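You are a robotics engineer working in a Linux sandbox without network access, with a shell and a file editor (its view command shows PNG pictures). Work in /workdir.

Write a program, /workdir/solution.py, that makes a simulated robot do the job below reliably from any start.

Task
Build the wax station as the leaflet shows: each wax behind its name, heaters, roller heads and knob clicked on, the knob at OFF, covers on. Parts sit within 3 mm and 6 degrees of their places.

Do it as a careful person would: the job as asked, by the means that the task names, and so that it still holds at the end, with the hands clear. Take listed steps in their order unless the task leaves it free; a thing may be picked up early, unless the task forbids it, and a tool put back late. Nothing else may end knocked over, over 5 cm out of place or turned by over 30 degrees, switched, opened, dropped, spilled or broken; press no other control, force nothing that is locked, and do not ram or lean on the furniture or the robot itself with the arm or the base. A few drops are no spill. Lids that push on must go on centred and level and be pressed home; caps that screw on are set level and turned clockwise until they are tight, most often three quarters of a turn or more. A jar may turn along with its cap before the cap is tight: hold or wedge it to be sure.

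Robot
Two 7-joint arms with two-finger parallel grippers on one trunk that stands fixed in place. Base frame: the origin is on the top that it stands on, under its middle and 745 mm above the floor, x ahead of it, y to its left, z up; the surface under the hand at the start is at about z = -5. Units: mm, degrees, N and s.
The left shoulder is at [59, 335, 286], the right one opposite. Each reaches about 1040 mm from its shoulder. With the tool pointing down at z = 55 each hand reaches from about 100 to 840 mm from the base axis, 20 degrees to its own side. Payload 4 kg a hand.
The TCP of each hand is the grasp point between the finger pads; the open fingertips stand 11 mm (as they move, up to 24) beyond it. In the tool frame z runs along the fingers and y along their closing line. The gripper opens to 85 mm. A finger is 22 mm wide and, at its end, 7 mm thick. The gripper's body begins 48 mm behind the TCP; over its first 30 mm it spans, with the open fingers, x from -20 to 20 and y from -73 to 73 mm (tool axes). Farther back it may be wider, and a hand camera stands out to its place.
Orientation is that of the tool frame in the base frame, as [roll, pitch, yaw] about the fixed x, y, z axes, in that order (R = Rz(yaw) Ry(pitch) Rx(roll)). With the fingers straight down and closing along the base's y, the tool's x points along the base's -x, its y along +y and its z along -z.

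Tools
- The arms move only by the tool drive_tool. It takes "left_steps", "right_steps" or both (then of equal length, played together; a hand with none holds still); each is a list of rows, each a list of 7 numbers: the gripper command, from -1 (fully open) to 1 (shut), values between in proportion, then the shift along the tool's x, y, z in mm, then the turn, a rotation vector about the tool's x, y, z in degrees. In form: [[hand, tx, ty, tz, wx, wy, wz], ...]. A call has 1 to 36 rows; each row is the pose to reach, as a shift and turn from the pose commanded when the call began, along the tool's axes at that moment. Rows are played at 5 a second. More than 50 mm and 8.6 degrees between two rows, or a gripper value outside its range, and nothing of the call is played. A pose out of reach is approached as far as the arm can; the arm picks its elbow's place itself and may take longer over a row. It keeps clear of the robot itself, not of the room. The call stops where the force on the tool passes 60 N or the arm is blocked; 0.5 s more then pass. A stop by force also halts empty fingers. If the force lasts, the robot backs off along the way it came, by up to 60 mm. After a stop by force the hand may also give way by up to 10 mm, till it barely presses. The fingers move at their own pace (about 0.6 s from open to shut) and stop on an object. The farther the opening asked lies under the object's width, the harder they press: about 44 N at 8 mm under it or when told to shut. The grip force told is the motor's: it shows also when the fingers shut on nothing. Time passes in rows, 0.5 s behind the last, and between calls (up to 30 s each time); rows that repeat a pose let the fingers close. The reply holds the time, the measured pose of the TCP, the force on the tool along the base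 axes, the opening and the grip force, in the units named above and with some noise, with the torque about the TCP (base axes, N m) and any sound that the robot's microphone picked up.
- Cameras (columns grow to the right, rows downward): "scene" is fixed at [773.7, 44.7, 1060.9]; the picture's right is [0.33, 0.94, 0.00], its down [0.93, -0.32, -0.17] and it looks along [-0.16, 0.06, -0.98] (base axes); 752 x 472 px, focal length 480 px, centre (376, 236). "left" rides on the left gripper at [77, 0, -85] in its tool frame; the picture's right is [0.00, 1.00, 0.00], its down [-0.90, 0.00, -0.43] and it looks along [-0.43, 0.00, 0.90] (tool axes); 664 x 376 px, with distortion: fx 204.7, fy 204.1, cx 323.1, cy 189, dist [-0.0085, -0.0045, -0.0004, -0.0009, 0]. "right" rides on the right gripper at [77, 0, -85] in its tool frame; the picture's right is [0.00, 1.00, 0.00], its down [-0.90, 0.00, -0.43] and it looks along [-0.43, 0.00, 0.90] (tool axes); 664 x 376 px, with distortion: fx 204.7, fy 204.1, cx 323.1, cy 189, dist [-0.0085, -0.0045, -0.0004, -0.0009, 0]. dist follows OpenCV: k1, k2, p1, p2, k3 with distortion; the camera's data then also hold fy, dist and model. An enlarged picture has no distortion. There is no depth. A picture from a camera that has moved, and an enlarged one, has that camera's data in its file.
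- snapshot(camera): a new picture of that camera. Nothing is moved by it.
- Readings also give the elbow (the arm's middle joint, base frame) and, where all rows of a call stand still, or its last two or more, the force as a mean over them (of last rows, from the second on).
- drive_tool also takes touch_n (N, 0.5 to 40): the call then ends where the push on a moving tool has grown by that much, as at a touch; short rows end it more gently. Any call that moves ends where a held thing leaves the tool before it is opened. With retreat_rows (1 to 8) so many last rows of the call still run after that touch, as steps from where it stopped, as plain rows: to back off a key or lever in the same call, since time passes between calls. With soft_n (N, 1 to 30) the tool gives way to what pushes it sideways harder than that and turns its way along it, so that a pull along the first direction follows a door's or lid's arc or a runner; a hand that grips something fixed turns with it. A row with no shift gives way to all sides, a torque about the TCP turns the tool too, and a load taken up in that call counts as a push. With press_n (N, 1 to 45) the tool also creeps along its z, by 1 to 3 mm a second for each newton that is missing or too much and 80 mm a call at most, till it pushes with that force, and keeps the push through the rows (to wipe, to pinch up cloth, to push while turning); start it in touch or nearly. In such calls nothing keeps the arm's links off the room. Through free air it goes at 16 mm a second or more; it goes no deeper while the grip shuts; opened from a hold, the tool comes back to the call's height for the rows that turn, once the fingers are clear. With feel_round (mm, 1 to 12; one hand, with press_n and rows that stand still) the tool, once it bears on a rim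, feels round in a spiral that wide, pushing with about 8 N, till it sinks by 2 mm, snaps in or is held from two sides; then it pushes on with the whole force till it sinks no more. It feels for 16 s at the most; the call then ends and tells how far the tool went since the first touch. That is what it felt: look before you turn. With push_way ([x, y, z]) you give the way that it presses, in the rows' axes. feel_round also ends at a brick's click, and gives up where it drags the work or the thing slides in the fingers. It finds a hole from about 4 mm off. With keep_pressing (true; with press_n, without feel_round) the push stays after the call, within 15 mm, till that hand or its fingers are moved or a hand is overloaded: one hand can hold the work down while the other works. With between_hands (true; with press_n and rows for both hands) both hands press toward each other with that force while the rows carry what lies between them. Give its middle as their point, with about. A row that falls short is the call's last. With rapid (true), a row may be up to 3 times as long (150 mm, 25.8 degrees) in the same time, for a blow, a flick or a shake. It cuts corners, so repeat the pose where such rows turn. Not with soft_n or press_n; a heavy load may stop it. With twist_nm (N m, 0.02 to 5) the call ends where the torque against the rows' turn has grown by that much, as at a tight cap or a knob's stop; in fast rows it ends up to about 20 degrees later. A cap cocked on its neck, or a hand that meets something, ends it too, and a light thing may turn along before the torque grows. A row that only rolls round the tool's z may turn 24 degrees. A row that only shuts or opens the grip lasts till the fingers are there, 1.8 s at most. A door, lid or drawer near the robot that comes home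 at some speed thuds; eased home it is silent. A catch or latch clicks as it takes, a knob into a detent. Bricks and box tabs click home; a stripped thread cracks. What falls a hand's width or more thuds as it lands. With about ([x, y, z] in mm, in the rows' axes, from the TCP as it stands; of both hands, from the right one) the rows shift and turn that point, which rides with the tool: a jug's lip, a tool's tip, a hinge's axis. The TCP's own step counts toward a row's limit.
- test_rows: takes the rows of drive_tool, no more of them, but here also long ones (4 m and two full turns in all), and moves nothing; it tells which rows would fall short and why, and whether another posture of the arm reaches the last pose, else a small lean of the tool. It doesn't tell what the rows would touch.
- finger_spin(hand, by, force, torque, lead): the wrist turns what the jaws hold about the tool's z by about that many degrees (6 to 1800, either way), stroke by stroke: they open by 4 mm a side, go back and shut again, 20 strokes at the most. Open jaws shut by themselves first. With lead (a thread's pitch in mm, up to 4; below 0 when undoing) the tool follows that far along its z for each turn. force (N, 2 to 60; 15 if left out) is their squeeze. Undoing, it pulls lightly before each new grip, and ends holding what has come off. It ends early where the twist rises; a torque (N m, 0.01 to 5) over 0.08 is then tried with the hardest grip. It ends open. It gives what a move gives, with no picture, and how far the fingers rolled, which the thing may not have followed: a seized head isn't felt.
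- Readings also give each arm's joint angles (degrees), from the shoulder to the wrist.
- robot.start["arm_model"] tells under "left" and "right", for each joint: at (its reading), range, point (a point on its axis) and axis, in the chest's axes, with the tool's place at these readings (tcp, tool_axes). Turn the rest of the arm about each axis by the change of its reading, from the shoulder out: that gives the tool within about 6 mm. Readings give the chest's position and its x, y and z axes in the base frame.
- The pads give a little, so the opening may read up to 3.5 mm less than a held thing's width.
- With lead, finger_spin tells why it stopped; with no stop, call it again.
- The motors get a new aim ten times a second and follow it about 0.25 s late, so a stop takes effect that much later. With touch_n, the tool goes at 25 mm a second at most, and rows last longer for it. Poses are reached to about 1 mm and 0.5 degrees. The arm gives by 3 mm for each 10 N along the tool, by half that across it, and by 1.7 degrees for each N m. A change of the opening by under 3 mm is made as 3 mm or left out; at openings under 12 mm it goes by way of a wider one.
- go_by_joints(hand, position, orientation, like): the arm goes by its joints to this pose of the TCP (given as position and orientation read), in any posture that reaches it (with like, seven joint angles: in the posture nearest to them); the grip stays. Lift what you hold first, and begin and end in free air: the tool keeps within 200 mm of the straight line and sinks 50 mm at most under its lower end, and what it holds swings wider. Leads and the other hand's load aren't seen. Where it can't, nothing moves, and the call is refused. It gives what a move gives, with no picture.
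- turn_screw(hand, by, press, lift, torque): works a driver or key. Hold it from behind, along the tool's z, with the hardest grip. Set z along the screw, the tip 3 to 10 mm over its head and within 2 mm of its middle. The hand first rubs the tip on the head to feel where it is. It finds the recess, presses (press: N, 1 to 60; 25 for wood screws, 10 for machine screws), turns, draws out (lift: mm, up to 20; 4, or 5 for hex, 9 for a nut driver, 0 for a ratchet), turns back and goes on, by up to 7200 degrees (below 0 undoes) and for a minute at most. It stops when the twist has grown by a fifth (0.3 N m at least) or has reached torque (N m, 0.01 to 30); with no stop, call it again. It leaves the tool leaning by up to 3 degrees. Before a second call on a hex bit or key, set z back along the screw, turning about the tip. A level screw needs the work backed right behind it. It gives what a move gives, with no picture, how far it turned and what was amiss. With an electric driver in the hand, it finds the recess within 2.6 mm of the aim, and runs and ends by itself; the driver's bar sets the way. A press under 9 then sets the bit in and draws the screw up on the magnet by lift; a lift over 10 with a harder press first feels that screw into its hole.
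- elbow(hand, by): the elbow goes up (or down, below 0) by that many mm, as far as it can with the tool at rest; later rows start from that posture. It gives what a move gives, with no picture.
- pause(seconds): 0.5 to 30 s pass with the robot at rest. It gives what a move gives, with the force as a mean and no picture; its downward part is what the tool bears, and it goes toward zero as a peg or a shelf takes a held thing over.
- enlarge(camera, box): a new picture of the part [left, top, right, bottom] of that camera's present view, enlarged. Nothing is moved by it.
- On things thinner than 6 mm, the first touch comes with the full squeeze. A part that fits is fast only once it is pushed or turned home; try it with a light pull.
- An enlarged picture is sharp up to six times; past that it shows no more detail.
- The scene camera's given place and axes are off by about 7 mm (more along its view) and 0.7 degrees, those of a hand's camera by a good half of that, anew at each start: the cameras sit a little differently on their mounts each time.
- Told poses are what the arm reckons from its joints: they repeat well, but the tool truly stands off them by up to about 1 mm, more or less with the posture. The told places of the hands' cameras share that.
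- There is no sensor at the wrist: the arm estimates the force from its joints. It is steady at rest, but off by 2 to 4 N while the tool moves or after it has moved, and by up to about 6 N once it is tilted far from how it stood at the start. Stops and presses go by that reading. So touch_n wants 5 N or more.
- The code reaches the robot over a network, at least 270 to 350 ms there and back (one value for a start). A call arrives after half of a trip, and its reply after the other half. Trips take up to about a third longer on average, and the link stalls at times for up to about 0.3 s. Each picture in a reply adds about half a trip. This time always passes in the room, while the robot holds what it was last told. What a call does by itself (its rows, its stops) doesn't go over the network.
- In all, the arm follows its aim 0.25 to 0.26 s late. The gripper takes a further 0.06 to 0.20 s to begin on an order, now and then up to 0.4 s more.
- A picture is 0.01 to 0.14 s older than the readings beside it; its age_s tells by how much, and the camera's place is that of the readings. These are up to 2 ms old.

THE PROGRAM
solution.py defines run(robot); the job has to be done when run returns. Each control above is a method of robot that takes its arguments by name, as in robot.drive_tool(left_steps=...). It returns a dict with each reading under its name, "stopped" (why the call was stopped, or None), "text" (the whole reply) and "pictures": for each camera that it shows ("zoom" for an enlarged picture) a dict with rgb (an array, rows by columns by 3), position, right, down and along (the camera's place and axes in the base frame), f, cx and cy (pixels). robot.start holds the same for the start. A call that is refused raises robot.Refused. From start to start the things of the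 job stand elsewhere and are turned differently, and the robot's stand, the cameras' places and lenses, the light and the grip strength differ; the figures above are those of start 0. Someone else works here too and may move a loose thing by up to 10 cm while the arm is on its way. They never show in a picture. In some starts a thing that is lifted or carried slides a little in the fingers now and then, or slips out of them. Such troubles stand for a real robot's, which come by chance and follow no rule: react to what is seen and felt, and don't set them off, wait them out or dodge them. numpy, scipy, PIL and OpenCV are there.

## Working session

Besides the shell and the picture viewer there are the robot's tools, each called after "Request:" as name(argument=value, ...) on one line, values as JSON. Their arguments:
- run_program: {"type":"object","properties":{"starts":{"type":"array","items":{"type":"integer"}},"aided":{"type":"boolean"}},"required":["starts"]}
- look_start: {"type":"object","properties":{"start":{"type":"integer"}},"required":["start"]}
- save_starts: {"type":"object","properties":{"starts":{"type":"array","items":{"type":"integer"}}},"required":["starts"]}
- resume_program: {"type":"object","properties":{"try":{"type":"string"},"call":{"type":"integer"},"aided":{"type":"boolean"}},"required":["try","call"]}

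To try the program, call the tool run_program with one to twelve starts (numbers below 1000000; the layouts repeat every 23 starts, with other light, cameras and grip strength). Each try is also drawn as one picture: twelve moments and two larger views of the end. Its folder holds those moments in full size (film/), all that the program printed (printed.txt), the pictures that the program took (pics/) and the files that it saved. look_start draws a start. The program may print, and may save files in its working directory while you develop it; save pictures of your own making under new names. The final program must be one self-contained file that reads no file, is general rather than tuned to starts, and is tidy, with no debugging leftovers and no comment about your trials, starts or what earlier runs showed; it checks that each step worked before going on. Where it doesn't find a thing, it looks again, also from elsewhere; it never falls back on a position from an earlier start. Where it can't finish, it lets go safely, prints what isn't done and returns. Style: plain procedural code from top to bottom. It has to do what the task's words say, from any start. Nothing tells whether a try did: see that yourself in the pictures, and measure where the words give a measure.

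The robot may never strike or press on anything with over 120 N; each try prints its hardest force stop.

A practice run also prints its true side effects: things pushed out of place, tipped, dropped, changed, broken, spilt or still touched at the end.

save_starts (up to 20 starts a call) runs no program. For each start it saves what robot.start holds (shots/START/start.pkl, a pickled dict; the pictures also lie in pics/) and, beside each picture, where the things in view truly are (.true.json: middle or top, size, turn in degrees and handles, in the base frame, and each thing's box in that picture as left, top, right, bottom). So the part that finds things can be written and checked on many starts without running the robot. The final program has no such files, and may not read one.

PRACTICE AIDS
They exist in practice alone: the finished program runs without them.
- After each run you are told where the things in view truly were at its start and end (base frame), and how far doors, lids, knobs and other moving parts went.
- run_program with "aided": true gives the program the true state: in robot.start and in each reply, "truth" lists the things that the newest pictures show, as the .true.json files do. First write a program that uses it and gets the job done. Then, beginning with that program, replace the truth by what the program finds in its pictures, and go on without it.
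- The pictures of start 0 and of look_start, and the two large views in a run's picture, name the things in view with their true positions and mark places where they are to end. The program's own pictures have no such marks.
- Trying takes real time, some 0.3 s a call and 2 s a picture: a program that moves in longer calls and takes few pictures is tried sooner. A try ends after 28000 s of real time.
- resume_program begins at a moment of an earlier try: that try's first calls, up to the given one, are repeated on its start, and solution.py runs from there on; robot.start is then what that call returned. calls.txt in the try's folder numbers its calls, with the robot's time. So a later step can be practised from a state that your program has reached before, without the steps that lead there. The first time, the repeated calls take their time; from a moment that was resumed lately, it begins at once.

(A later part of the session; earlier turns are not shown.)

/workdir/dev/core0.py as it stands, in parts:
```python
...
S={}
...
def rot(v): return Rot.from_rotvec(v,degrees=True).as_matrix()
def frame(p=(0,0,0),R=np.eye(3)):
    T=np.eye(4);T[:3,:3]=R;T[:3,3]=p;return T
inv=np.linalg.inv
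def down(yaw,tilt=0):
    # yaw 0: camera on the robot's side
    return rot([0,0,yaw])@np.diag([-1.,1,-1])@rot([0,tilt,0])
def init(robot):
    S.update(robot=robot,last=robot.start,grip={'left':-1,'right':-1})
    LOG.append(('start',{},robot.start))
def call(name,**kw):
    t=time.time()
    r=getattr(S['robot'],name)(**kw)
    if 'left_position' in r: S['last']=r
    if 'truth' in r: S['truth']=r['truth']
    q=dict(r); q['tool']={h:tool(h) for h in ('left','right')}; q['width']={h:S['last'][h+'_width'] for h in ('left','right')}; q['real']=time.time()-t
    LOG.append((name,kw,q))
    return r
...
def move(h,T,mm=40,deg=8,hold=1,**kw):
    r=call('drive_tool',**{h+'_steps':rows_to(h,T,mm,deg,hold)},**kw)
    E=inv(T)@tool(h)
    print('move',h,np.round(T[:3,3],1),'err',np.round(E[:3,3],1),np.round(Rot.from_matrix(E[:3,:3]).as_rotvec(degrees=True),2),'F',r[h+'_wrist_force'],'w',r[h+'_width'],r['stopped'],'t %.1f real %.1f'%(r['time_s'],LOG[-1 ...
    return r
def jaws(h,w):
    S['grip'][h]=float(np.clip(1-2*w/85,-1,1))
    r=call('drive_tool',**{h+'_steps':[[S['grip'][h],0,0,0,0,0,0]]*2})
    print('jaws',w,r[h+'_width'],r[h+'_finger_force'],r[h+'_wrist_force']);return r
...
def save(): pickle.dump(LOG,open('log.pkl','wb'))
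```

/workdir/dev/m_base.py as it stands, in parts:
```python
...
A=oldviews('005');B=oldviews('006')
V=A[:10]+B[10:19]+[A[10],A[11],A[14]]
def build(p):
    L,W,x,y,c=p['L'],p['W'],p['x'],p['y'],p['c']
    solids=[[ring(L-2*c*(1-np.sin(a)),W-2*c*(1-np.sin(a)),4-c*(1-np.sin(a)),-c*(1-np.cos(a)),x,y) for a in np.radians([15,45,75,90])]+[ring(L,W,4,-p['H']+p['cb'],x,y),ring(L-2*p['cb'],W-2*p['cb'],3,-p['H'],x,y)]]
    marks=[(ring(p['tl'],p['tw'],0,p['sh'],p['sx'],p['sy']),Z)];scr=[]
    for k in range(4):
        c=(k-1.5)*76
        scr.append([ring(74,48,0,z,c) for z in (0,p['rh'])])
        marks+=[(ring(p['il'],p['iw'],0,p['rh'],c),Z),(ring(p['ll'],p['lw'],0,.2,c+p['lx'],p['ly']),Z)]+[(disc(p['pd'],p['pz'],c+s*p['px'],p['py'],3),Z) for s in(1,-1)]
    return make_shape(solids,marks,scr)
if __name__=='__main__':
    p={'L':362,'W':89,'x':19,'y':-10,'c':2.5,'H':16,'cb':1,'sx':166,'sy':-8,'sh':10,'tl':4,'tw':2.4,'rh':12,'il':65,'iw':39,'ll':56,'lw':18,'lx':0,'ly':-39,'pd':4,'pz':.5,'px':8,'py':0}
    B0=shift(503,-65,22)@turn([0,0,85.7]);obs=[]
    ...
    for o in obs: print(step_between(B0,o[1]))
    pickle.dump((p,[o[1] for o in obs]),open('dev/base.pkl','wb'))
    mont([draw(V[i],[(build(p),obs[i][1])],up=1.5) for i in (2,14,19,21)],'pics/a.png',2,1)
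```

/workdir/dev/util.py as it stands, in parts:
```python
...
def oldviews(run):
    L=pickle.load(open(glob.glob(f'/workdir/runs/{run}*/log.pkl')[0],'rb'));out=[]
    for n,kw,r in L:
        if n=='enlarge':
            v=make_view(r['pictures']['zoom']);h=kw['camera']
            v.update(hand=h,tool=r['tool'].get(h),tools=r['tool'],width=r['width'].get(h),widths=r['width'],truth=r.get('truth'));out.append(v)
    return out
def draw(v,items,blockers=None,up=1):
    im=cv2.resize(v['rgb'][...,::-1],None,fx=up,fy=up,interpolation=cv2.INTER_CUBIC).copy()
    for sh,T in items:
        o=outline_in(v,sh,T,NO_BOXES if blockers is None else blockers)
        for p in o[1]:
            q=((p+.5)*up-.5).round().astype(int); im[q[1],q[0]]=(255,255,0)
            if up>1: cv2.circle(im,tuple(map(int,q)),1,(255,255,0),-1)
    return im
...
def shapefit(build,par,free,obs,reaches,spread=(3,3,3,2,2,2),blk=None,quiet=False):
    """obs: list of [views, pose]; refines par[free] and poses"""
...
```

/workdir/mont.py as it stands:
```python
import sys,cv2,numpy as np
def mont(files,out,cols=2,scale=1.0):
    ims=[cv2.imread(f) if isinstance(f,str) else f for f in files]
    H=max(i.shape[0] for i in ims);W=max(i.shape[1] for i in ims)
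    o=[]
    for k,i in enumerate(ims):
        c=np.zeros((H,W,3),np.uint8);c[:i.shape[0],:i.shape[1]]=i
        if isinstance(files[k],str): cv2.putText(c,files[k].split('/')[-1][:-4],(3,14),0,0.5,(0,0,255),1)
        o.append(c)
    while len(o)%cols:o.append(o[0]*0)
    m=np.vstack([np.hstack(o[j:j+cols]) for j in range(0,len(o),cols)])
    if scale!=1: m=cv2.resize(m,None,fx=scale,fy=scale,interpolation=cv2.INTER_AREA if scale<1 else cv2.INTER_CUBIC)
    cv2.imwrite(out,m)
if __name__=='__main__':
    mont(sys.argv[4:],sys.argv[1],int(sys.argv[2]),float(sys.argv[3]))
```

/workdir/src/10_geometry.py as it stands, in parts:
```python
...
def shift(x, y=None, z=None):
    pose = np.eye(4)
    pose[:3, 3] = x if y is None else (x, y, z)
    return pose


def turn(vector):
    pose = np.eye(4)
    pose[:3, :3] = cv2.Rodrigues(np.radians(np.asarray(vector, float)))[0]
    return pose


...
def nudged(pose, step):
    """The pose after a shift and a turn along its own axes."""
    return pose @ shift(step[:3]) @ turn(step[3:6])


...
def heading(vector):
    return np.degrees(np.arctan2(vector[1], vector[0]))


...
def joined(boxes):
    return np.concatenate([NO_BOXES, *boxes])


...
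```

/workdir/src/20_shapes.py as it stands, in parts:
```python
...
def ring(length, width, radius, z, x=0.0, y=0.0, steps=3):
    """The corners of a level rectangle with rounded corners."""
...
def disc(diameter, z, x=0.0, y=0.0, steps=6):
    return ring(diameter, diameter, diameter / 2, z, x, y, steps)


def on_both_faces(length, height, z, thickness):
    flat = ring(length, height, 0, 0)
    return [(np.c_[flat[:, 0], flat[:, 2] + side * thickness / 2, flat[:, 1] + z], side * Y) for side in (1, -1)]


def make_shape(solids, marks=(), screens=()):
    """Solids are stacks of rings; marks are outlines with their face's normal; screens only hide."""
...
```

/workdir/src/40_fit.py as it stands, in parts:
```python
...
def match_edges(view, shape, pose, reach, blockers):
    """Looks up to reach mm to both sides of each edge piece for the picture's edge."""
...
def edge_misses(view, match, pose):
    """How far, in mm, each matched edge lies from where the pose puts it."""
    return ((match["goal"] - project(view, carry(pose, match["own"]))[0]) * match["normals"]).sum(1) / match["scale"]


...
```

View /workdir/pics/a.png

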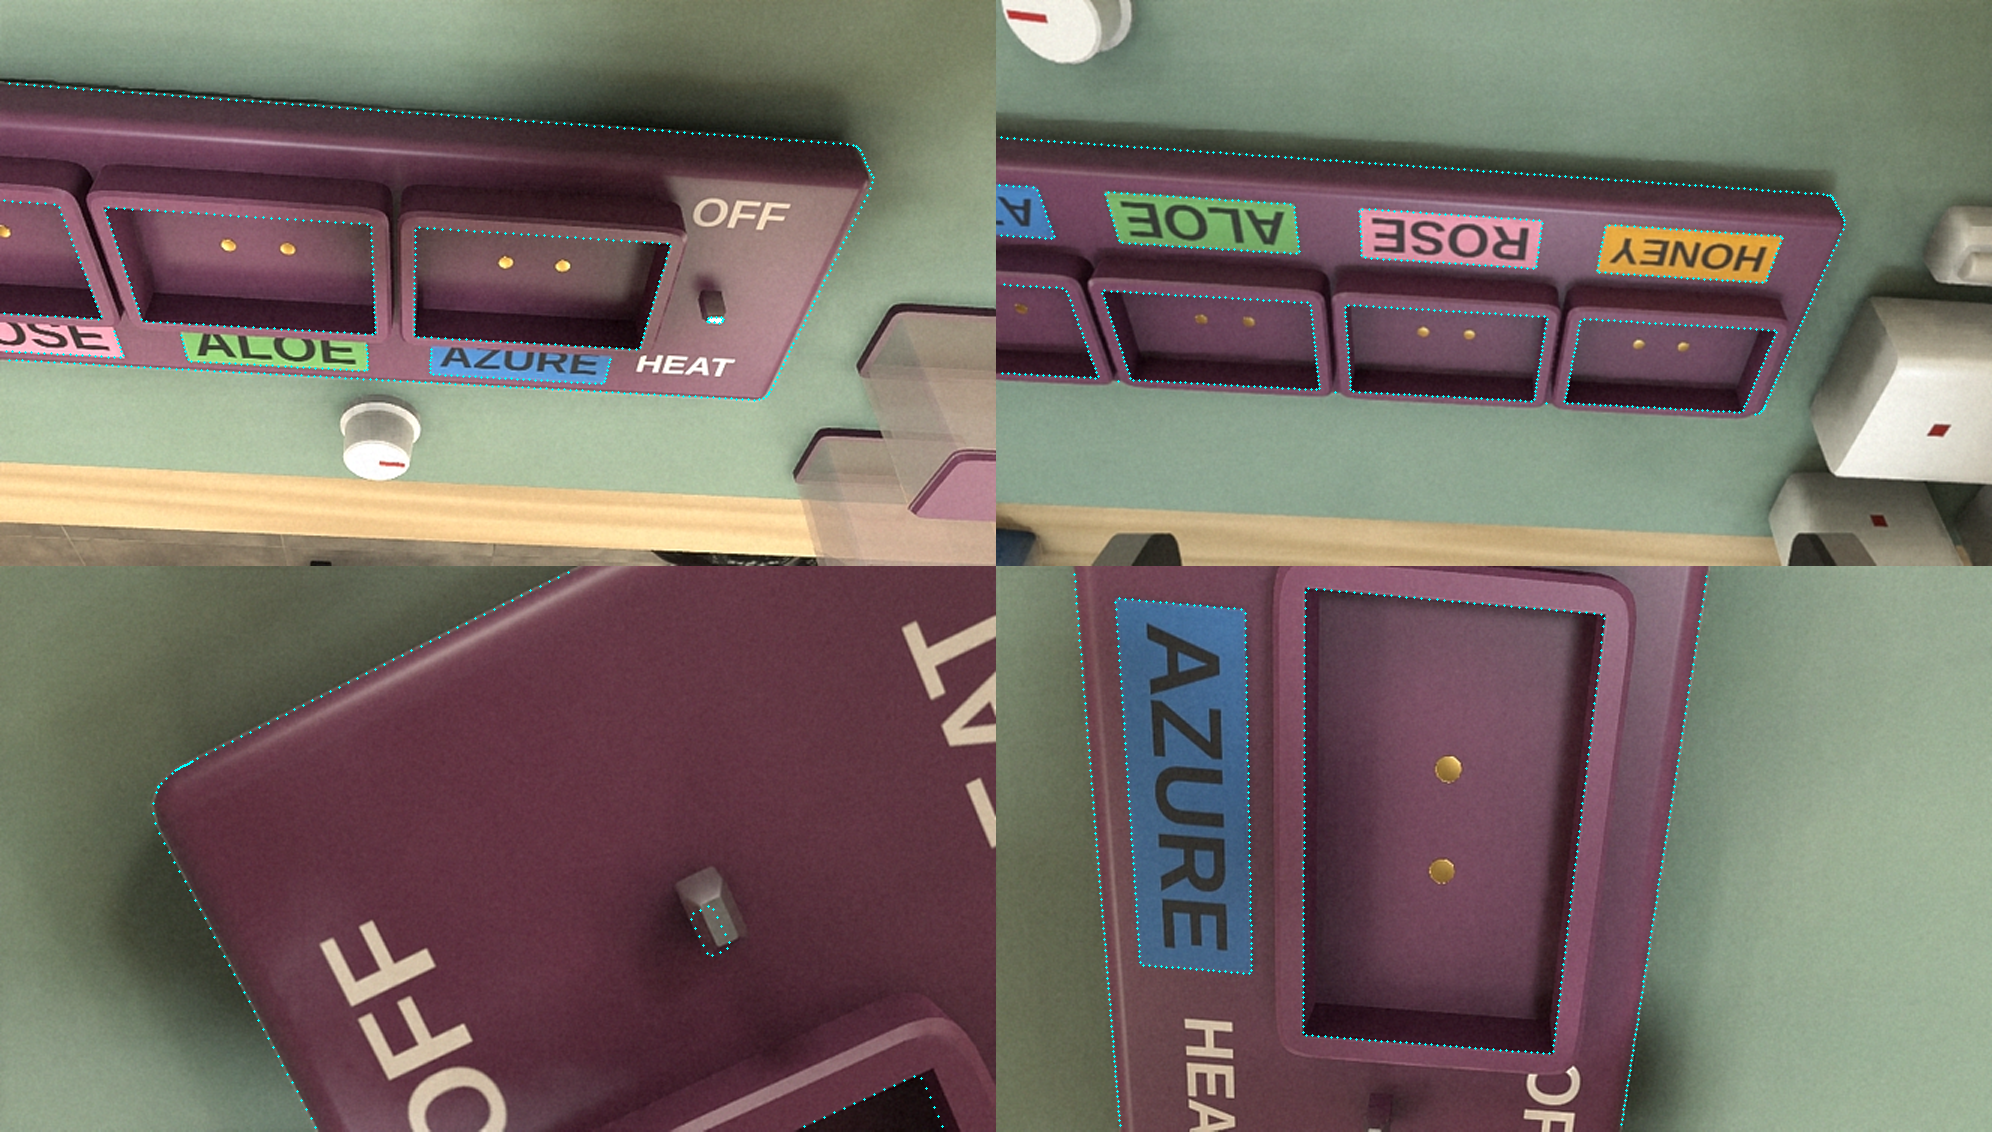

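```bash
cd /workdir; sed -i "s/for z in (0,p\['rh'\])\])/for z in (-1,p['rh'])])/; s/0,.2,c+p/0,.4,c+p/; s/'pz':.5/'pz':.3/; s/+\[A\[10\],A\[11\],A\[14\]\]/+[A[14]]/; s/4-c\*(1-np.sin(a))/5-c*(1-np.sin(a))/; s/ring(L,W,4,/ring(L,W,5,/; s/'L':362,'W':89,'x':19,'y':-10,'c':2.5/'L':360,'W':90,'x':18,'y':-10,'c':4/" dev/m_base.py; python3 dev/m_base.py | head -2
cat > dev/m_cal.py <<'E'
__name__='x'
exec(open('dev/m_base.py').read())
p,P=pickle.load(open('dev/base.pkl','rb'));sh=build(p)
M=[match_edges(v,sh,T,.6,NO_BOXES) for v,T in zip(V,P)]
B0=shift(503,-65,20)@turn([0,0,85.7])
def res(x,sa=.4,sb=.08):
    Bp=nudged(B0,x[:6]);r=[x[3:5]/.1,x[6:18]/np.tile([4,4,4,.4,.4,.4],2)]
    for k,(v,m) in enumerate(zip(V,M)):
        n=x[18+6*k:24+6*k];c=x[6:12] if v['hand']=='left' else x[12:18]
        w=dict(v,pose=nudged(nudged(v['told'],c),n))
        e=edge_misses(w,m,Bp);e0=edge_misses(v,m,P[k])
        r+=[n/[sa,sa,sa,sb,sb,sb],e*np.sqrt(m['sure']*m['length']/10*(abs(e0)<.4))/.1]
    return np.concatenate(r)
s=least_squares(res,np.zeros(18+6*len(V)));x=s.x
sd=np.sqrt(np.diag(inv(s.jac.T@s.jac)))
print(nudged(B0,x[:6])[:3,3]);print(x.reshape(-1,6));print(sd[:18].reshape(-1,6))
pickle.dump({'left':nudged(np.eye(4),x[6:12]),'right':nudged(np.eye(4),x[12:18]),'base':nudged(B0,x[:6])},open('dev/cal19.pkl','wb'))
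E
python3 dev/m_cal.py
```

```text
q [0.97 0.87 0.96 0.98 0.96 0.99 0.99 0.94 0.99 0.99 0.99 0.97 0.99 0.99 0.96 0.98 0.95 0.99 0.86 1.  ]
{'L': (359.86, 0.12), 'W': (89.85, 0.05), 'x': (17.89, 0.05), 'y': (-10.01, 0.02), 'c': (4.18, 0.1), 'H': (15.93, 0.71), 'cb': (1.07, 0.71), 'sx': (165.99, 0.14), 'sy': (-8.02, 0.09), 'sh': (9.95, 0.18), 'tl': (4.2, 0.26), 'tw': (2.12, 0.17), 'rh': (12.0, 0.04), 'il': (65.04, 0.03), 'iw': (39.03, 0.02), 'll': (56.1, 0.04), 'lw': (18.1, 0.02), 'lx': (-0.01, 0.02), 'ly': (-38.96, 0.02), 'pd': (3.91, 0.05), 'pz': (0.15, 0.07), 'px': (7.99, 0.03), 'py': (0.03, 0.04)}
[503.19 -67.42  19.04]
[[-2.4  -0.37 -0.96 -0.06  0.04  0.12]
 [-2.66 -3.57  4.37  0.32 -0.   -0.46]
 [ 1.15  2.23  3.75  0.23  0.12  0.01]
 [ 0.26  0.72  0.12  0.08 -0.01 -0.06]
 [-0.16  0.52 -0.19  0.11  0.02 -0.  ]
 [ 0.25  0.11  0.23  0.01 -0.04 -0.03]
 [-0.68 -1.37 -0.96 -0.37  0.18  0.04]
 [-0.01  0.14  0.13  0.06 -0.01  0.03]
 [ 0.19 -0.29  0.48  0.01 -0.07 -0.01]
 [-0.34  0.81  0.12  0.2   0.06 -0.  ]
 [-0.04 -0.18  0.22  0.02  0.04  0.03]
 [ 0.03 -0.52  0.32 -0.12 -0.   -0.01]
 [ 0.13 -0.1  -0.5  -0.01 -0.03 -0.03]
 [ 0.26  0.01 -0.17 -0.03 -0.07 -0.01]
 [ 0.13 -0.02 -0.34 -0.05 -0.02 -0.  ]
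 [-0.01 -0.19  0.15 -0.1   0.02 -0.02]
 [-0.14  1.02 -0.14  0.21  0.03  0.01]
 [-0.17 -0.16  0.08 -0.05  0.01 -0.  ]
 [-0.09 -0.98  0.41 -0.1   0.01  0.01]
 [ 0.04 -0.36  0.01 -0.07 -0.02  0.01]
 [-0.16  0.35  0.09  0.08  0.08  0.05]
 [ 0.14  0.36 -0.05  0.11 -0.04 -0.05]
 [ 0.35  0.11  0.08  0.03 -0.13  0.03]]
[[0.12 0.12 0.49 0.02 0.02 0.05]
 [0.17 0.31 0.41 0.03 0.04 0.05]
 [0.18 0.31 0.43 0.03 0.04 0.05]]Traceback (most recent call last):
  File "/workdir/dev/m_base.py", line 23, in <module>
    mont([draw(V[i],[(build(p),obs[i][1])],up=1.5) for i in (2,14,19,21)],'pics/a.png',2,1)
               ~^^^
IndexError: list index out of range
```

```bash
cd /workdir; sed -i '$d' dev/m_base.py; cat > dev/m_cal.py <<'E'
__name__='x'
exec(open('dev/m_base.py').read())
p,P=pickle.load(open('dev/base.pkl','rb'));sh=build(p)
M=[match_edges(v,sh,T,.6,NO_BOXES) for v,T in zip(V,P)]
B0=shift(503,-65,20)@turn([0,0,85.7])
W=[np.sqrt(m['sure']*m['length']/10*(abs(edge_misses(v,m,T))<.4)*(m['own'][:,2]>0))/.05 for v,m,T in zip(V,M,P)]
def res(x,sa=.3,sb=.06):
    Bp=nudged(B0,x[:6]);r=[x[3:5]/.1,x[6:18]/np.tile([4,4,4,.4,.4,.4],2),x[18:30]/np.tile(SI,2)]
    for k,(v,m) in enumerate(zip(V,M)):
        n=x[30+6*k:36+6*k];c=x[6:12] if v['hand']=='left' else x[12:18];I=x[18:24] if v['hand']=='left' else x[24:30]
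        w=dict(v,pose=nudged(nudged(v['told'],c),n))
        g=(m['goal']-v['centre'])/v['f'];g=g*(1+I[0]/100)*[1,1+I[1]/100]*(1+I[2]/100*(g*g).sum(1))[:,None]+I[3:5]/204
        e=edge_misses(w,dict(m,goal=g*v['f']+v['centre']),Bp)
        r+=[n/[sa,sa,sa,sb,sb,sb],e*W[k]]
    return np.concatenate(r)
for SI in ([1e-4]*6,[1,1e-4,1e-4,3,3,1],[1,1,1,3,3,1]):
    s=least_squares(res,np.zeros(30+6*len(V)));x=s.x
    sd=np.sqrt(np.diag(inv(s.jac.T@s.jac)))
    print('cost',s.cost,nudged(B0,x[:6])[:3,3]);print(x.reshape(-1,6)[:5]);print(sd[:30].reshape(-1,6));print(x[30:].reshape(-1,6).std(0))
print(x[30:].reshape(-1,6))
E
python3 dev/m_cal.py
```

```text
cost 931.4056056581741 [503.13 -67.35  19.37]
[[-2.33 -0.31 -0.63 -0.05  0.01  0.06]
 [-2.4  -3.35  4.07  0.33 -0.07 -0.44]
 [ 1.29  2.22  3.51  0.19  0.08  0.05]
 [ 0.   -0.   -0.   -0.   -0.   -0.  ]
 [ 0.   -0.   -0.    0.   -0.    0.  ]]
[[0.09 0.09 0.37 0.02 0.01 0.04]
 [0.13 0.24 0.31 0.02 0.03 0.04]
 [0.14 0.23 0.32 0.02 0.03 0.04]
 [0.   0.   0.   0.   0.   0.  ]
 [0.   0.   0.   0.   0.   0.  ]]
[0.13 0.25 0.12 0.05 0.04 0.01]
cost 908.7107061727578 [503.13 -67.34  19.54]
[[-2.32 -0.31 -0.46 -0.05  0.02  0.06]
 [-2.35 -3.2   4.03  0.24 -0.05 -0.44]
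 [ 1.29  2.44  2.48  0.    0.08  0.04]
 [ 0.07 -0.   -0.   -0.1  -0.36 -0.  ]
 [-0.28 -0.   -0.   -0.01 -0.75  0.  ]]
[[0.09 0.09 0.37 0.02 0.01 0.04]
 [0.14 0.24 0.47 0.06 0.03 0.04]
 [0.14 0.24 0.47 0.05 0.03 0.04]
 [0.12 0.   0.   0.07 0.2  1.  ]
 [0.11 0.   0.   0.07 0.17 1.  ]]
[0.12 0.23 0.13 0.05 0.03 0.01]
cost 906.1052706837482 [503.13 -67.34  19.42]
[[-2.32 -0.31 -0.58 -0.06  0.02  0.07]
 [-2.36 -3.41  4.28  0.28 -0.05 -0.44]
 [ 1.3   2.25  2.71  0.04  0.08  0.04]
 [ 0.13 -0.05 -0.03 -0.09 -0.11 -0.  ]
 [-0.22 -0.04 -0.08 -0.01 -0.52  0.  ]]
[[0.09 0.09 0.38 0.02 0.02 0.04]
 [0.14 0.27 0.49 0.06 0.03 0.04]
 [0.14 0.27 0.52 0.05 0.03 0.04]
 [0.13 0.03 0.07 0.07 0.26 1.  ]
 [0.13 0.03 0.06 0.07 0.23 1.  ]]
[0.12 0.23 0.12 0.04 0.03 0.01]
[[ 0.02  0.53  0.18  0.04  0.06 -0.  ]
 [-0.06  0.24 -0.07  0.05  0.01  0.01]
 [ 0.07  0.08 -0.08 -0.04  0.03  0.01]
 [ 0.05 -0.05 -0.25 -0.01  0.    0.  ]
 [ 0.09 -0.09  0.05 -0.04 -0.04 -0.02]
 [ 0.14 -0.38  0.12 -0.02 -0.08 -0.02]
 [-0.18  0.25 -0.05  0.07  0.01 -0.01]
 [ 0.11 -0.07  0.12  0.03 -0.01  0.02]
 [-0.19 -0.25 -0.08 -0.03  0.05  0.02]
 [-0.05 -0.29 -0.05 -0.05  0.02  0.  ]
 [ 0.12  0.03 -0.15  0.01 -0.04 -0.01]
 [ 0.03 -0.13  0.1  -0.07 -0.02 -0.  ]
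 [ 0.    0.26 -0.08  0.01  0.    0.  ]
 [-0.15  0.21 -0.17  0.03  0.02  0.02]
 [-0.2  -0.04  0.22 -0.05  0.01 -0.01]
 [-0.05 -0.37  0.08  0.01  0.02  0.01]
 [ 0.25 -0.13  0.01 -0.04 -0.03 -0.  ]
 [ 0.09  0.02  0.1  -0.    0.01  0.02]
 [-0.08  0.17 -0.09  0.1   0.03 -0.02]
 [-0.01  0.    0.13 -0.   -0.05 -0.02]]
```

```bash
cd /workdir; python3 - <<'E'
s=open('src/20_shapes.py').read()
s=s.replace('''def on_both_faces''','''def block(length, width, radius, bottom, top, foot=0.0, shoulder=0.0, x=0.0, y=0.0):
    """Rings of a block whose lower and upper edges are rounded by foot and shoulder."""
    rings = []
    for a in np.radians([0, 30, 60, 90]):
        for r, z in ((foot, bottom + foot * (1 - np.cos(a))), (shoulder, top - shoulder * (1 - np.cos(a)))):
            inset = r * (1 - np.sin(a))
            rings.append(ring(length - 2 * inset, width - 2 * inset, radius - inset, z, x, y))
    return rings


def on_both_faces''')
open('src/20_shapes.py','w').write(s)
E
cat > dev/m_parts.py <<'E'
exec(open('dev/util.py').read())
A=oldviews('005');B=oldviews('006')
C={'left':nudged(np.eye(4),np.array([-2.4,-3.35,4.07,.33,-.07,-.44])),'right':nudged(np.eye(4),np.array([1.29,2.22,3.51,.19,.08,.05]))}
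B0=nudged(shift(503,-65,20)@turn([0,0,85.7]),np.array([-2.33,-.31,-.63,-.05,.01,.06]))
for v in A+B: v['pose']=v['told']@C[v['hand']]
Z0=-0.6
def plate(p): return make_shape([block(p['L'],p['W'],p['r'],-p['H'],0,p['cb'],p['c'],p['x'],p['y'])],[],[[ring(74,48,0,z,(k-1.5)*76) for z in(-1,12)] for k in range(4)])
def heater(p): return make_shape([block(p['L'],p['W'],p['r'],0,p['H'],p['cb'],p['c'])],[(ring(p['il'],p['iw'],0,p['H']),Z)]+on_both_faces(p['sl'],p['sh'],p['sz'],p['W']+p['d'])+on_both_faces(p['ll'],p['ll'],p['lz'],p['W']+p['d']))
def wax(p): return make_shape([block(p['L'],p['W'],p['r'],0,p['H'],p['cb'],0),block(p['nl'],p['nw'],p['nr'],p['H'],p['nh'],0,p['nc'])],on_both_faces(p['sl'],p['sh'],p['sz'],p['W']+p['d'])+on_both_faces(p['sl'],p['lh'],p['lz'],p['W']+p['d']))
def cover(p): return make_shape([block(p['L'],p['W'],p['r'],0,p['H'])])
def knob(p): return make_shape([[disc(p['D'],0),disc(p['D'],p['h1'])],[disc(p['d1'],p['h1']),disc(p['d2'],p['H']-p['c']),disc(p['d3'],p['H'])]],[(ring(p['pw'],p['pl'],0,p['H']+.1,0,p['py']),Z)])
def head(p):
    cyl=[np.c_[np.full(13,x),r*np.cos(np.radians(np.arange(13)*15)),p['rz']+r*np.sin(np.radians(np.arange(13)*15))] for x,r in ((-p['rl']/2,p['rr']-1),(-p['rl']/2+1,p['rr']),(p['rl']/2-1,p['rr']),(p['rl']/2,p['rr']-1))]
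    return make_shape([[ring(p['L'],p['W'],p['r'],0),ring(p['L'],p['W'],p['r'],p['h1']),ring(p['l2'],p['w2'],p['r2'],p['h2'])],cyl])
def go(build,p,items,views,show,fixed=()):
    obs=[];blk=[]
    for (x,y,yaw) in items:
        T=shift(x,y,Z0)@turn([0,0,yaw]) if np.isscalar(yaw) else yaw
        obs.append([views,T]);blk.append(joined([b[None] for b in ALL if norm(b[:2,3]-(x,y))>5]))
    p=shapefit(build,p,[k for k in p if k not in fixed],obs,[3,2,2,1.5,1,1,.7,.6,.6,.6],spread=(2,2,.01,.01,.01,1),blk=blk)
    for o in obs:print(o[1][:3,3],heading(o[1][:3,0]))
    return [draw(v,[(build(p),o[1]) for o in obs]) for v in show]
def bb(x,y,yaw,l,w,h): return box((-l/2,-w/2,0),(l/2,w/2,h),shift(x,y,0)@turn([0,0,yaw]))
ALL=joined([bb(450,-383,86,66,40,85),bb(382,-286,86,66,40,85),bb(375,-378,86,66,40,85),bb(469,-297,-4,66,87,38),bb(477,247,-34,52,26,113)]+[bb(x,y,a,60,34,62) for x,y,a in[(627,187,86),(642,288,35),(562,192,86),(569,284,86)]])
if __name__=='__main__':
    ims=[]
    shapefit(plate,{'L':360,'W':90,'r':4.5,'H':20,'cb':3.5,'c':3.5,'x':18,'y':-10},['L','W','r','cb','c','x','y'],[[A[:15]+B[10:19],B0]],[1.5,1,1,.7,.6],spread=(.01,)*6,blk=[ALL])
    ims+=go(heater,{'L':64,'W':38,'r':7,'H':85,'cb':1.5,'c':1,'il':52,'iw':26,'sl':40,'sh':6,'sz':65,'d':.2,'ll':6,'lz':28},[(450,-383,86),(382,-286,86),(375,-378,86),(469,-297,shift(469,-297,Z0+19)@turn([0,0,-4])@turn([90,0,0])@shift(0,0,-42.5))],B[:5]+A[22:25],[B[1],B[4]])
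    ims+=go(wax,{'L':50,'W':24,'r':4,'H':105,'cb':1,'nl':34,'nw':13,'nr':2,'nh':113,'nc':1,'sl':40,'sh':20,'sz':90,'d':.2,'lh':28,'lz':42},[(477,247,-34)],A[17:22],[A[18],A[19]])
    ims+=go(cover,{'L':58,'W':32,'r':4,'H':62},[(627,187,86),(642,288,35),(562,192,86),(569,284,86)],A[15:22],[A[15]])
    ims+=go(knob,{'D':30,'h1':4,'d1':26,'d2':24,'d3':22,'c':1,'H':19,'pw':2,'pl':10,'py':5},[(606,-7,-7)],A[:10]+A[12:14],[A[13],A[2]])
    ims+=go(head,{'L':49,'W':23,'r':4,'h1':10,'l2':46,'w2':16,'r2':3,'h2':18,'rl':42,'rr':5,'rz':18},[(591,-301,86)],B[4:10]+B[1:2],[B[5],B[9]])
    mont(ims,'pics/a.png',3,1)
E
time python3 dev/m_parts.py
```

```text
q [0.91]
{'L': (359.83, 0.22), 'W': (90.01, 0.1), 'r': (4.06, 0.18), 'cb': (6.25, 0.2), 'c': (4.31, 0.25), 'x': (17.97, 0.08), 'y': (-10.01, 0.07)}
q [0.95 0.95 0.96 0.96]
{'L': (64.03, 0.06), 'W': (37.94, 0.06), 'r': (5.91, 0.11), 'H': (85.23, 0.08), 'cb': (2.29, 0.19), 'c': (1.43, 0.11), 'il': (51.11, 0.06), 'iw': (25.17, 0.04), 'sl': (40.07, 0.14), 'sh': (6.09, 0.06), 'sz': (63.2, 0.08), 'd': (0.43, 0.1), 'll': (6.09, 0.11), 'lz': (27.17, 0.11)}
[ 449.99 -383.31   -0.6 ] 85.77014711446827
[ 381.94 -286.04   -0.6 ] 85.77621145412404
[ 375.2  -377.79   -0.6 ] 85.76477263535064
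[ 472.64 -254.97   18.4 ] -4.366616562697782
q [0.89]
{'L': (49.98, 0.13), 'W': (23.97, 0.07), 'r': (3.83, 0.18), 'H': (105.09, 0.25), 'cb': (3.37, 0.48), 'nl': (33.9, 0.19), 'nw': (12.96, 0.12), 'nr': (2.04, 0.36), 'nh': (113.39, 0.47), 'nc': (2.11, 0.64), 'sl': (38.12, 0.26), 'sh': (22.62, 0.4), 'sz': (89.94, 0.48), 'd': (0.72, 0.33), 'lh': (26.87, 0.49), 'lz': (44.21, 0.58)}
[476.93 246.26  -0.6 ] -33.76655111592631
q [0.87 0.77 0.78 0.82]
{'L': (57.18, 0.08), 'W': (30.98, 0.06), 'r': (2.53, 0.13), 'H': (61.68, 0.12)}
[626.31 187.01  -0.6 ] 85.85172570656637
[642.   286.98  -0.6 ] 34.51494551907107
[561.5  191.87  -0.6 ] 85.86990509607503
[568.76 283.17  -0.6 ] 85.98461223178609
q [0.83]
{'D': (30.13, 0.06), 'h1': (3.99, 0.15), 'd1': (25.16, 0.11), 'd2': (24.2, 0.16), 'd3': (24.11, 0.05), 'c': (0.55, 0.94), 'H': (19.09, 0.13), 'pw': (2.05, 0.09), 'pl': (9.66, 0.2), 'py': (5.63, 0.11)}
[605.64  -7.77  -0.6 ] -7.474978863502505
q [0.86]
{'L': (49.04, 0.13), 'W': (22.96, 0.08), 'r': (3.81, 0.17), 'h1': (12.13, 0.32), 'l2': (47.28, 0.12), 'w2': (15.98, 0.06), 'r2': (3.23, 0.22), 'h2': (17.04, 0.24), 'rl': (42.57, 0.12), 'rr': (4.99, 0.03), 'rz': (18.12, 0.25)}
[ 591.1  -301.47   -0.6 ] 85.74502036751784
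real	0m12.632s
user	0m12.101s
sys	0m0.528s
```

View /workdir/pics/a.png

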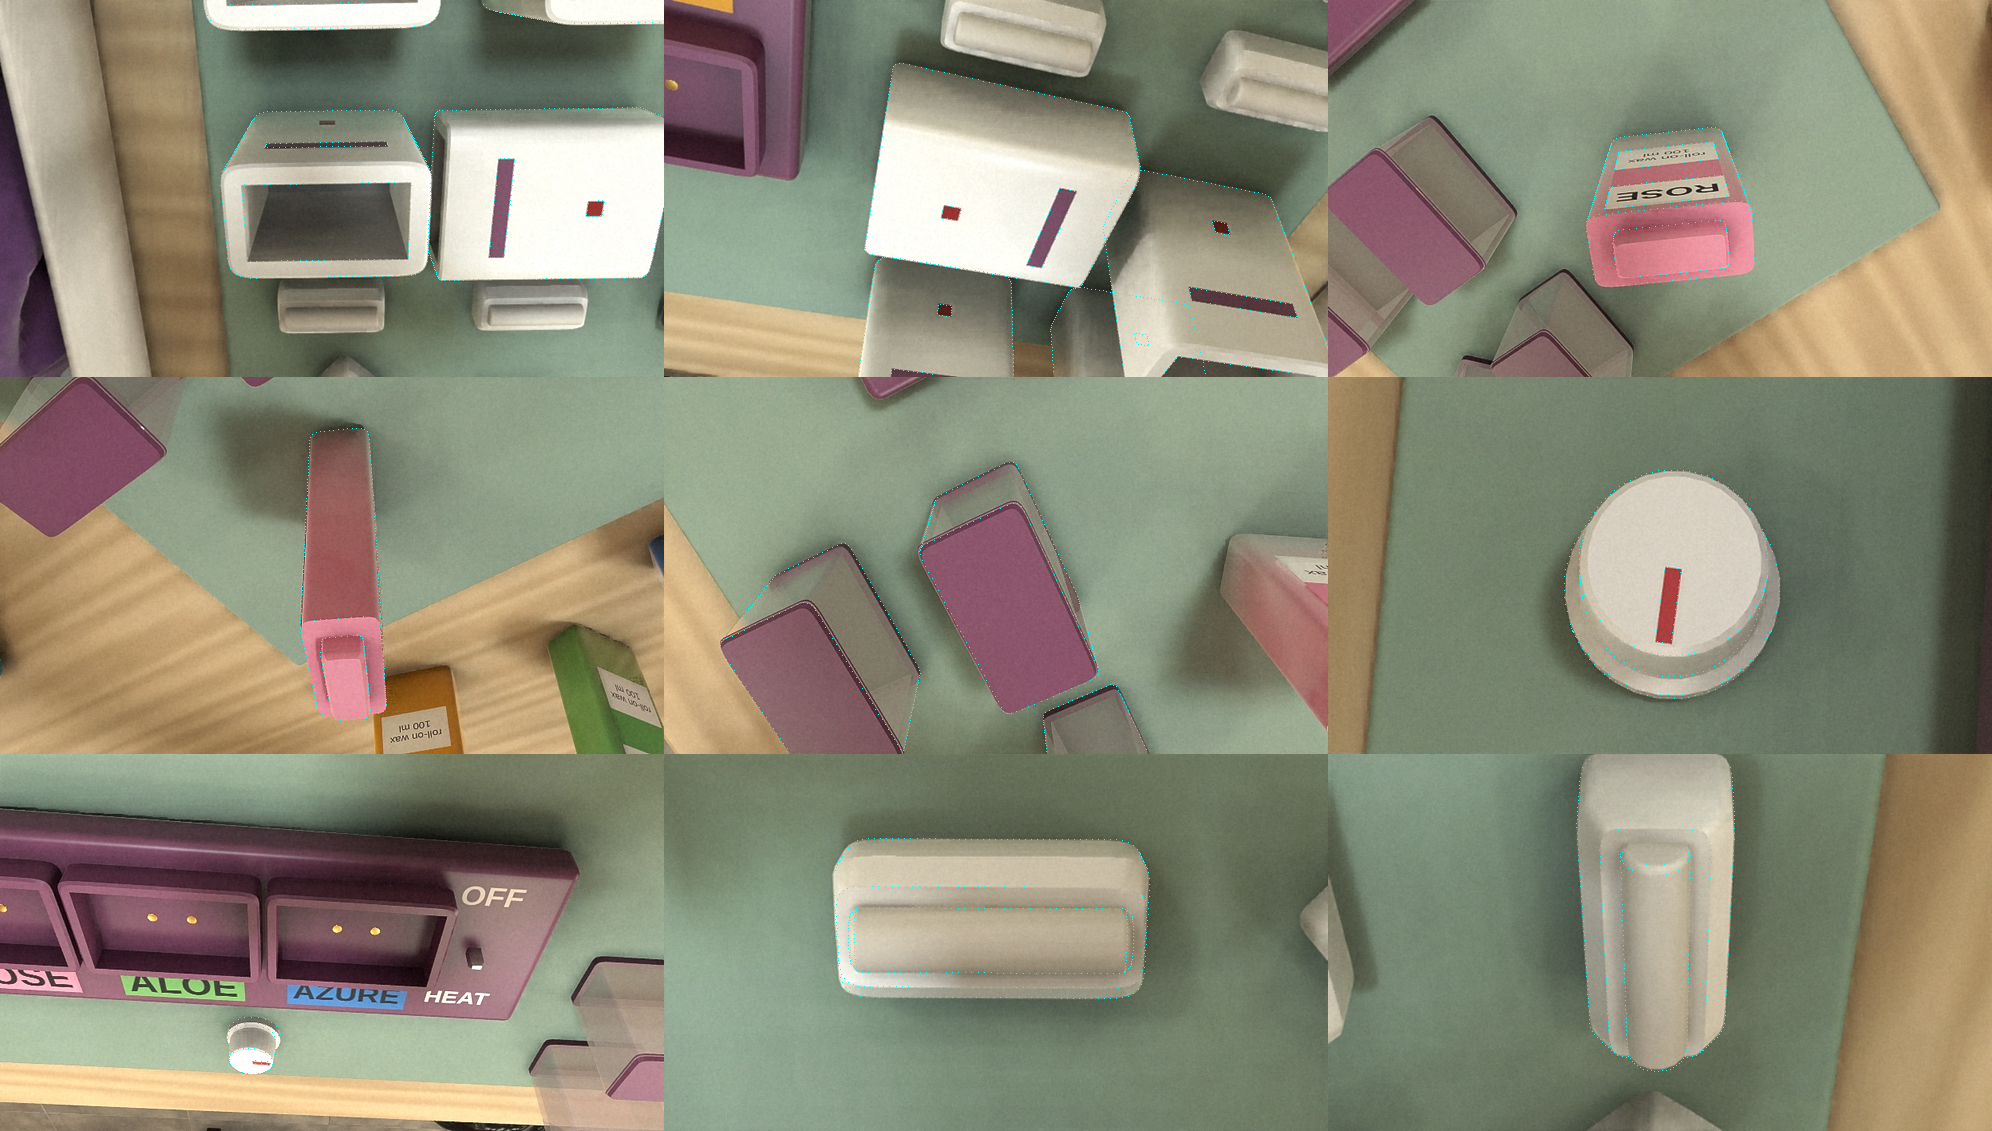

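```bash
cd /workdir
cat dev/core0.py > solution.py; cat >> solution.py <<'E'
B0=frame([503.13,-67.35,19.37],rot([0,0,85.76]))
def at(x,y,z): return (B0@[x,y,z,1])[:3]
def extra(r): print('    EXTRA',{k:v for k,v in r.items() if not k.startswith(('left_','right_','chest','text','truth','pictures','time_s'))})
def fine(h,T,n=3):
    for i in range(n): r=move(h,T,hold=0)
def pic(h): call('enlarge',camera=h,box=[172,130,474,301])
def rel(h,dz,n=1,hold=0,**kw):
    r=call('drive_tool',**{h+'_steps':[[S['grip'][h],0,0,dz*min(k,n)/n,0,0,0] for k in range(1,n+1+hold)]},**kw)
    print('rel',dz,kw,r[h+'_position'],r[h+'_orientation'],'F',r[h+'_wrist_force'],r[h+'_width'],r['time_s']);extra(r);return r
def pick(h,p,yaw,w,tw):
    move(h,frame([p[0],p[1],230],down(yaw)));jaws(h,w);pic(h)
    fine(h,frame(np.array(p)+[0,0,45],down(yaw)),2);pic(h)
    fine(h,frame(p,down(yaw)),2);extra(jaws(h,tw));pic(h)
    move(h,frame([p[0],p[1],240],down(yaw)),mm=25);pic(h)
def place(h,p,yaw,up,w):
    move(h,frame([p[0],p[1],240],down(yaw)),mm=30);pic(h)
    fine(h,frame(np.array(p)+[0,0,up+4],down(yaw)),4);pic(h)
    print('seat z',p[2])
    rel(h,up+6,n=int(np.ceil((up+6)/3)),touch_n=7);pic(h)
    rel(h,0,4,press_n=12);rel(h,0,4,press_n=25);rel(h,0,4,press_n=40);pic(h)
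    rel(h,-1,1,2);rel(h,-2,1,2)
    extra(jaws(h,w));move(h,frame([p[0],p[1],240],down(yaw)));pic(h)
def run(robot):
    init(robot)
    try:
        move('right',frame([450,-480,300],down(-90)))
        for i in range(4):
            r=call('pause',seconds=.5);print(r['left_position'],r['left_orientation'],r['right_position'],r['right_orientation'])
            p=call('snapshot',camera='left')['pictures']['left'];print('   ',p['position'],p['along'])
        h='left'
        pick(h,[605.64,-7.77,29],-7.5,45,0)
        place(h,at(166,-8,29.6),85.76,10,40)
        r=call('elbow',hand=h,by=100);print(r['left_joint angles'],r['left_elbow'],r['time_s']);extra(r)
        move('left',frame([450,400,300],down(90)))
        h='right'
        pick(h,[449.99,-383.31,84.4-8],85.77-180,52,0)
        place(h,at(-114,0,77),85.76-180,12,55)
        move('right',frame([450,-480,300],down(-90)))
        h='left'
        pick(h,[476.93,246.26,104.4-2],-33.77+180,45,0)
        place(h,at(-114,0,103+6),85.76,79,45)
        move('left',frame([450,400,300],down(90)))
    finally: save()
    print(' '*3000)
E
```

```text
(no output)
```

Request:
run_program(starts=[19], aided=true)

```text
start 19: the program ran to its end; ended at 144 s after 103 calls; force stops 0; side effects: wax dock tipped; wax heater is still touched; wax dock does not stay where it was left; wax knob does not stay where it was left; picture: runs/007_start19/film.png
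truly, at the start (base frame, mm): honey wax cartridge middle [330.0, 309.0, 48.0], turned 69.0 degrees; roller cover middle [627.0, 187.0, 30.0], turned 86.0 degrees; rose wax cartridge middle [477.0, 247.0, 56.0], turned -34.0 degrees; roller cover middle [642.0, 288.0, 30.0], turned 35.0 degrees; aloe wax cartridge middle [293.0, 211.0, 48.0], turned -159.0 degrees; roller cover middle [562.0, 192.0, 30.0], turned 86.0 degrees; azure wax cartridge middle [337.0, 136.0, 48.0], turned 81.0 degrees; roller cover middle [569.0, 284.0, 30.0], turned 86.0 degrees; cartridge heater middle [469.0, -297.0, 18.0], turned -4.0 degrees; roller head middle [591.0, -301.0, 11.0], turned 86.0 degrees; cartridge heater middle [450.0, -383.0, 42.0], turned 86.0 degrees; roller head middle [576.0, -376.0, 11.0], turned 43.0 degrees; cartridge heater middle [382.0, -286.0, 42.0], turned 86.0 degrees; roller head middle [527.0, -297.0, 11.0], turned 86.0 degrees; cartridge heater middle [375.0, -378.0, 42.0], turned 86.0 degrees; roller head middle [520.0, -388.0, 11.0], turned 86.0 degrees
truly, at the end (base frame, mm): honey wax cartridge middle [330.0, 309.0, 48.0], turned 69.0 degrees; roller cover middle [627.0, 187.0, 30.0], turned 86.0 degrees; rose wax cartridge middle [409.0, 121.0, 11.0], turned -39.0 degrees; roller cover middle [642.0, 288.0, 30.0], turned 35.0 degrees; aloe wax cartridge middle [293.0, 211.0, 48.0], turned -159.0 degrees; roller cover middle [573.0, 305.0, 30.0], turned 44.0 degrees; azure wax cartridge middle [337.0, 135.0, 48.0], turned 80.0 degrees; roller cover middle [590.0, 369.0, 26.0], turned 68.0 degrees; cartridge heater middle [470.0, -298.0, 18.0], turned -4.0 degrees; roller head middle [592.0, -301.0, 11.0], turned 86.0 degrees; cartridge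 heater middle [450.0, 374.0, 281.0], turned 89.0 degrees; roller head middle [576.0, -376.0, 11.0], turned 43.0 degrees; cartridge heater middle [382.0, -286.0, 42.0], turned 86.0 degrees; roller head middle [527.0, -297.0, 11.0], turned 86.0 degrees; cartridge heater middle [376.0, -378.0, 42.0], turned 86.0 degrees; roller head middle [520.0, -388.0, 11.0], turned 86.0 degrees
```

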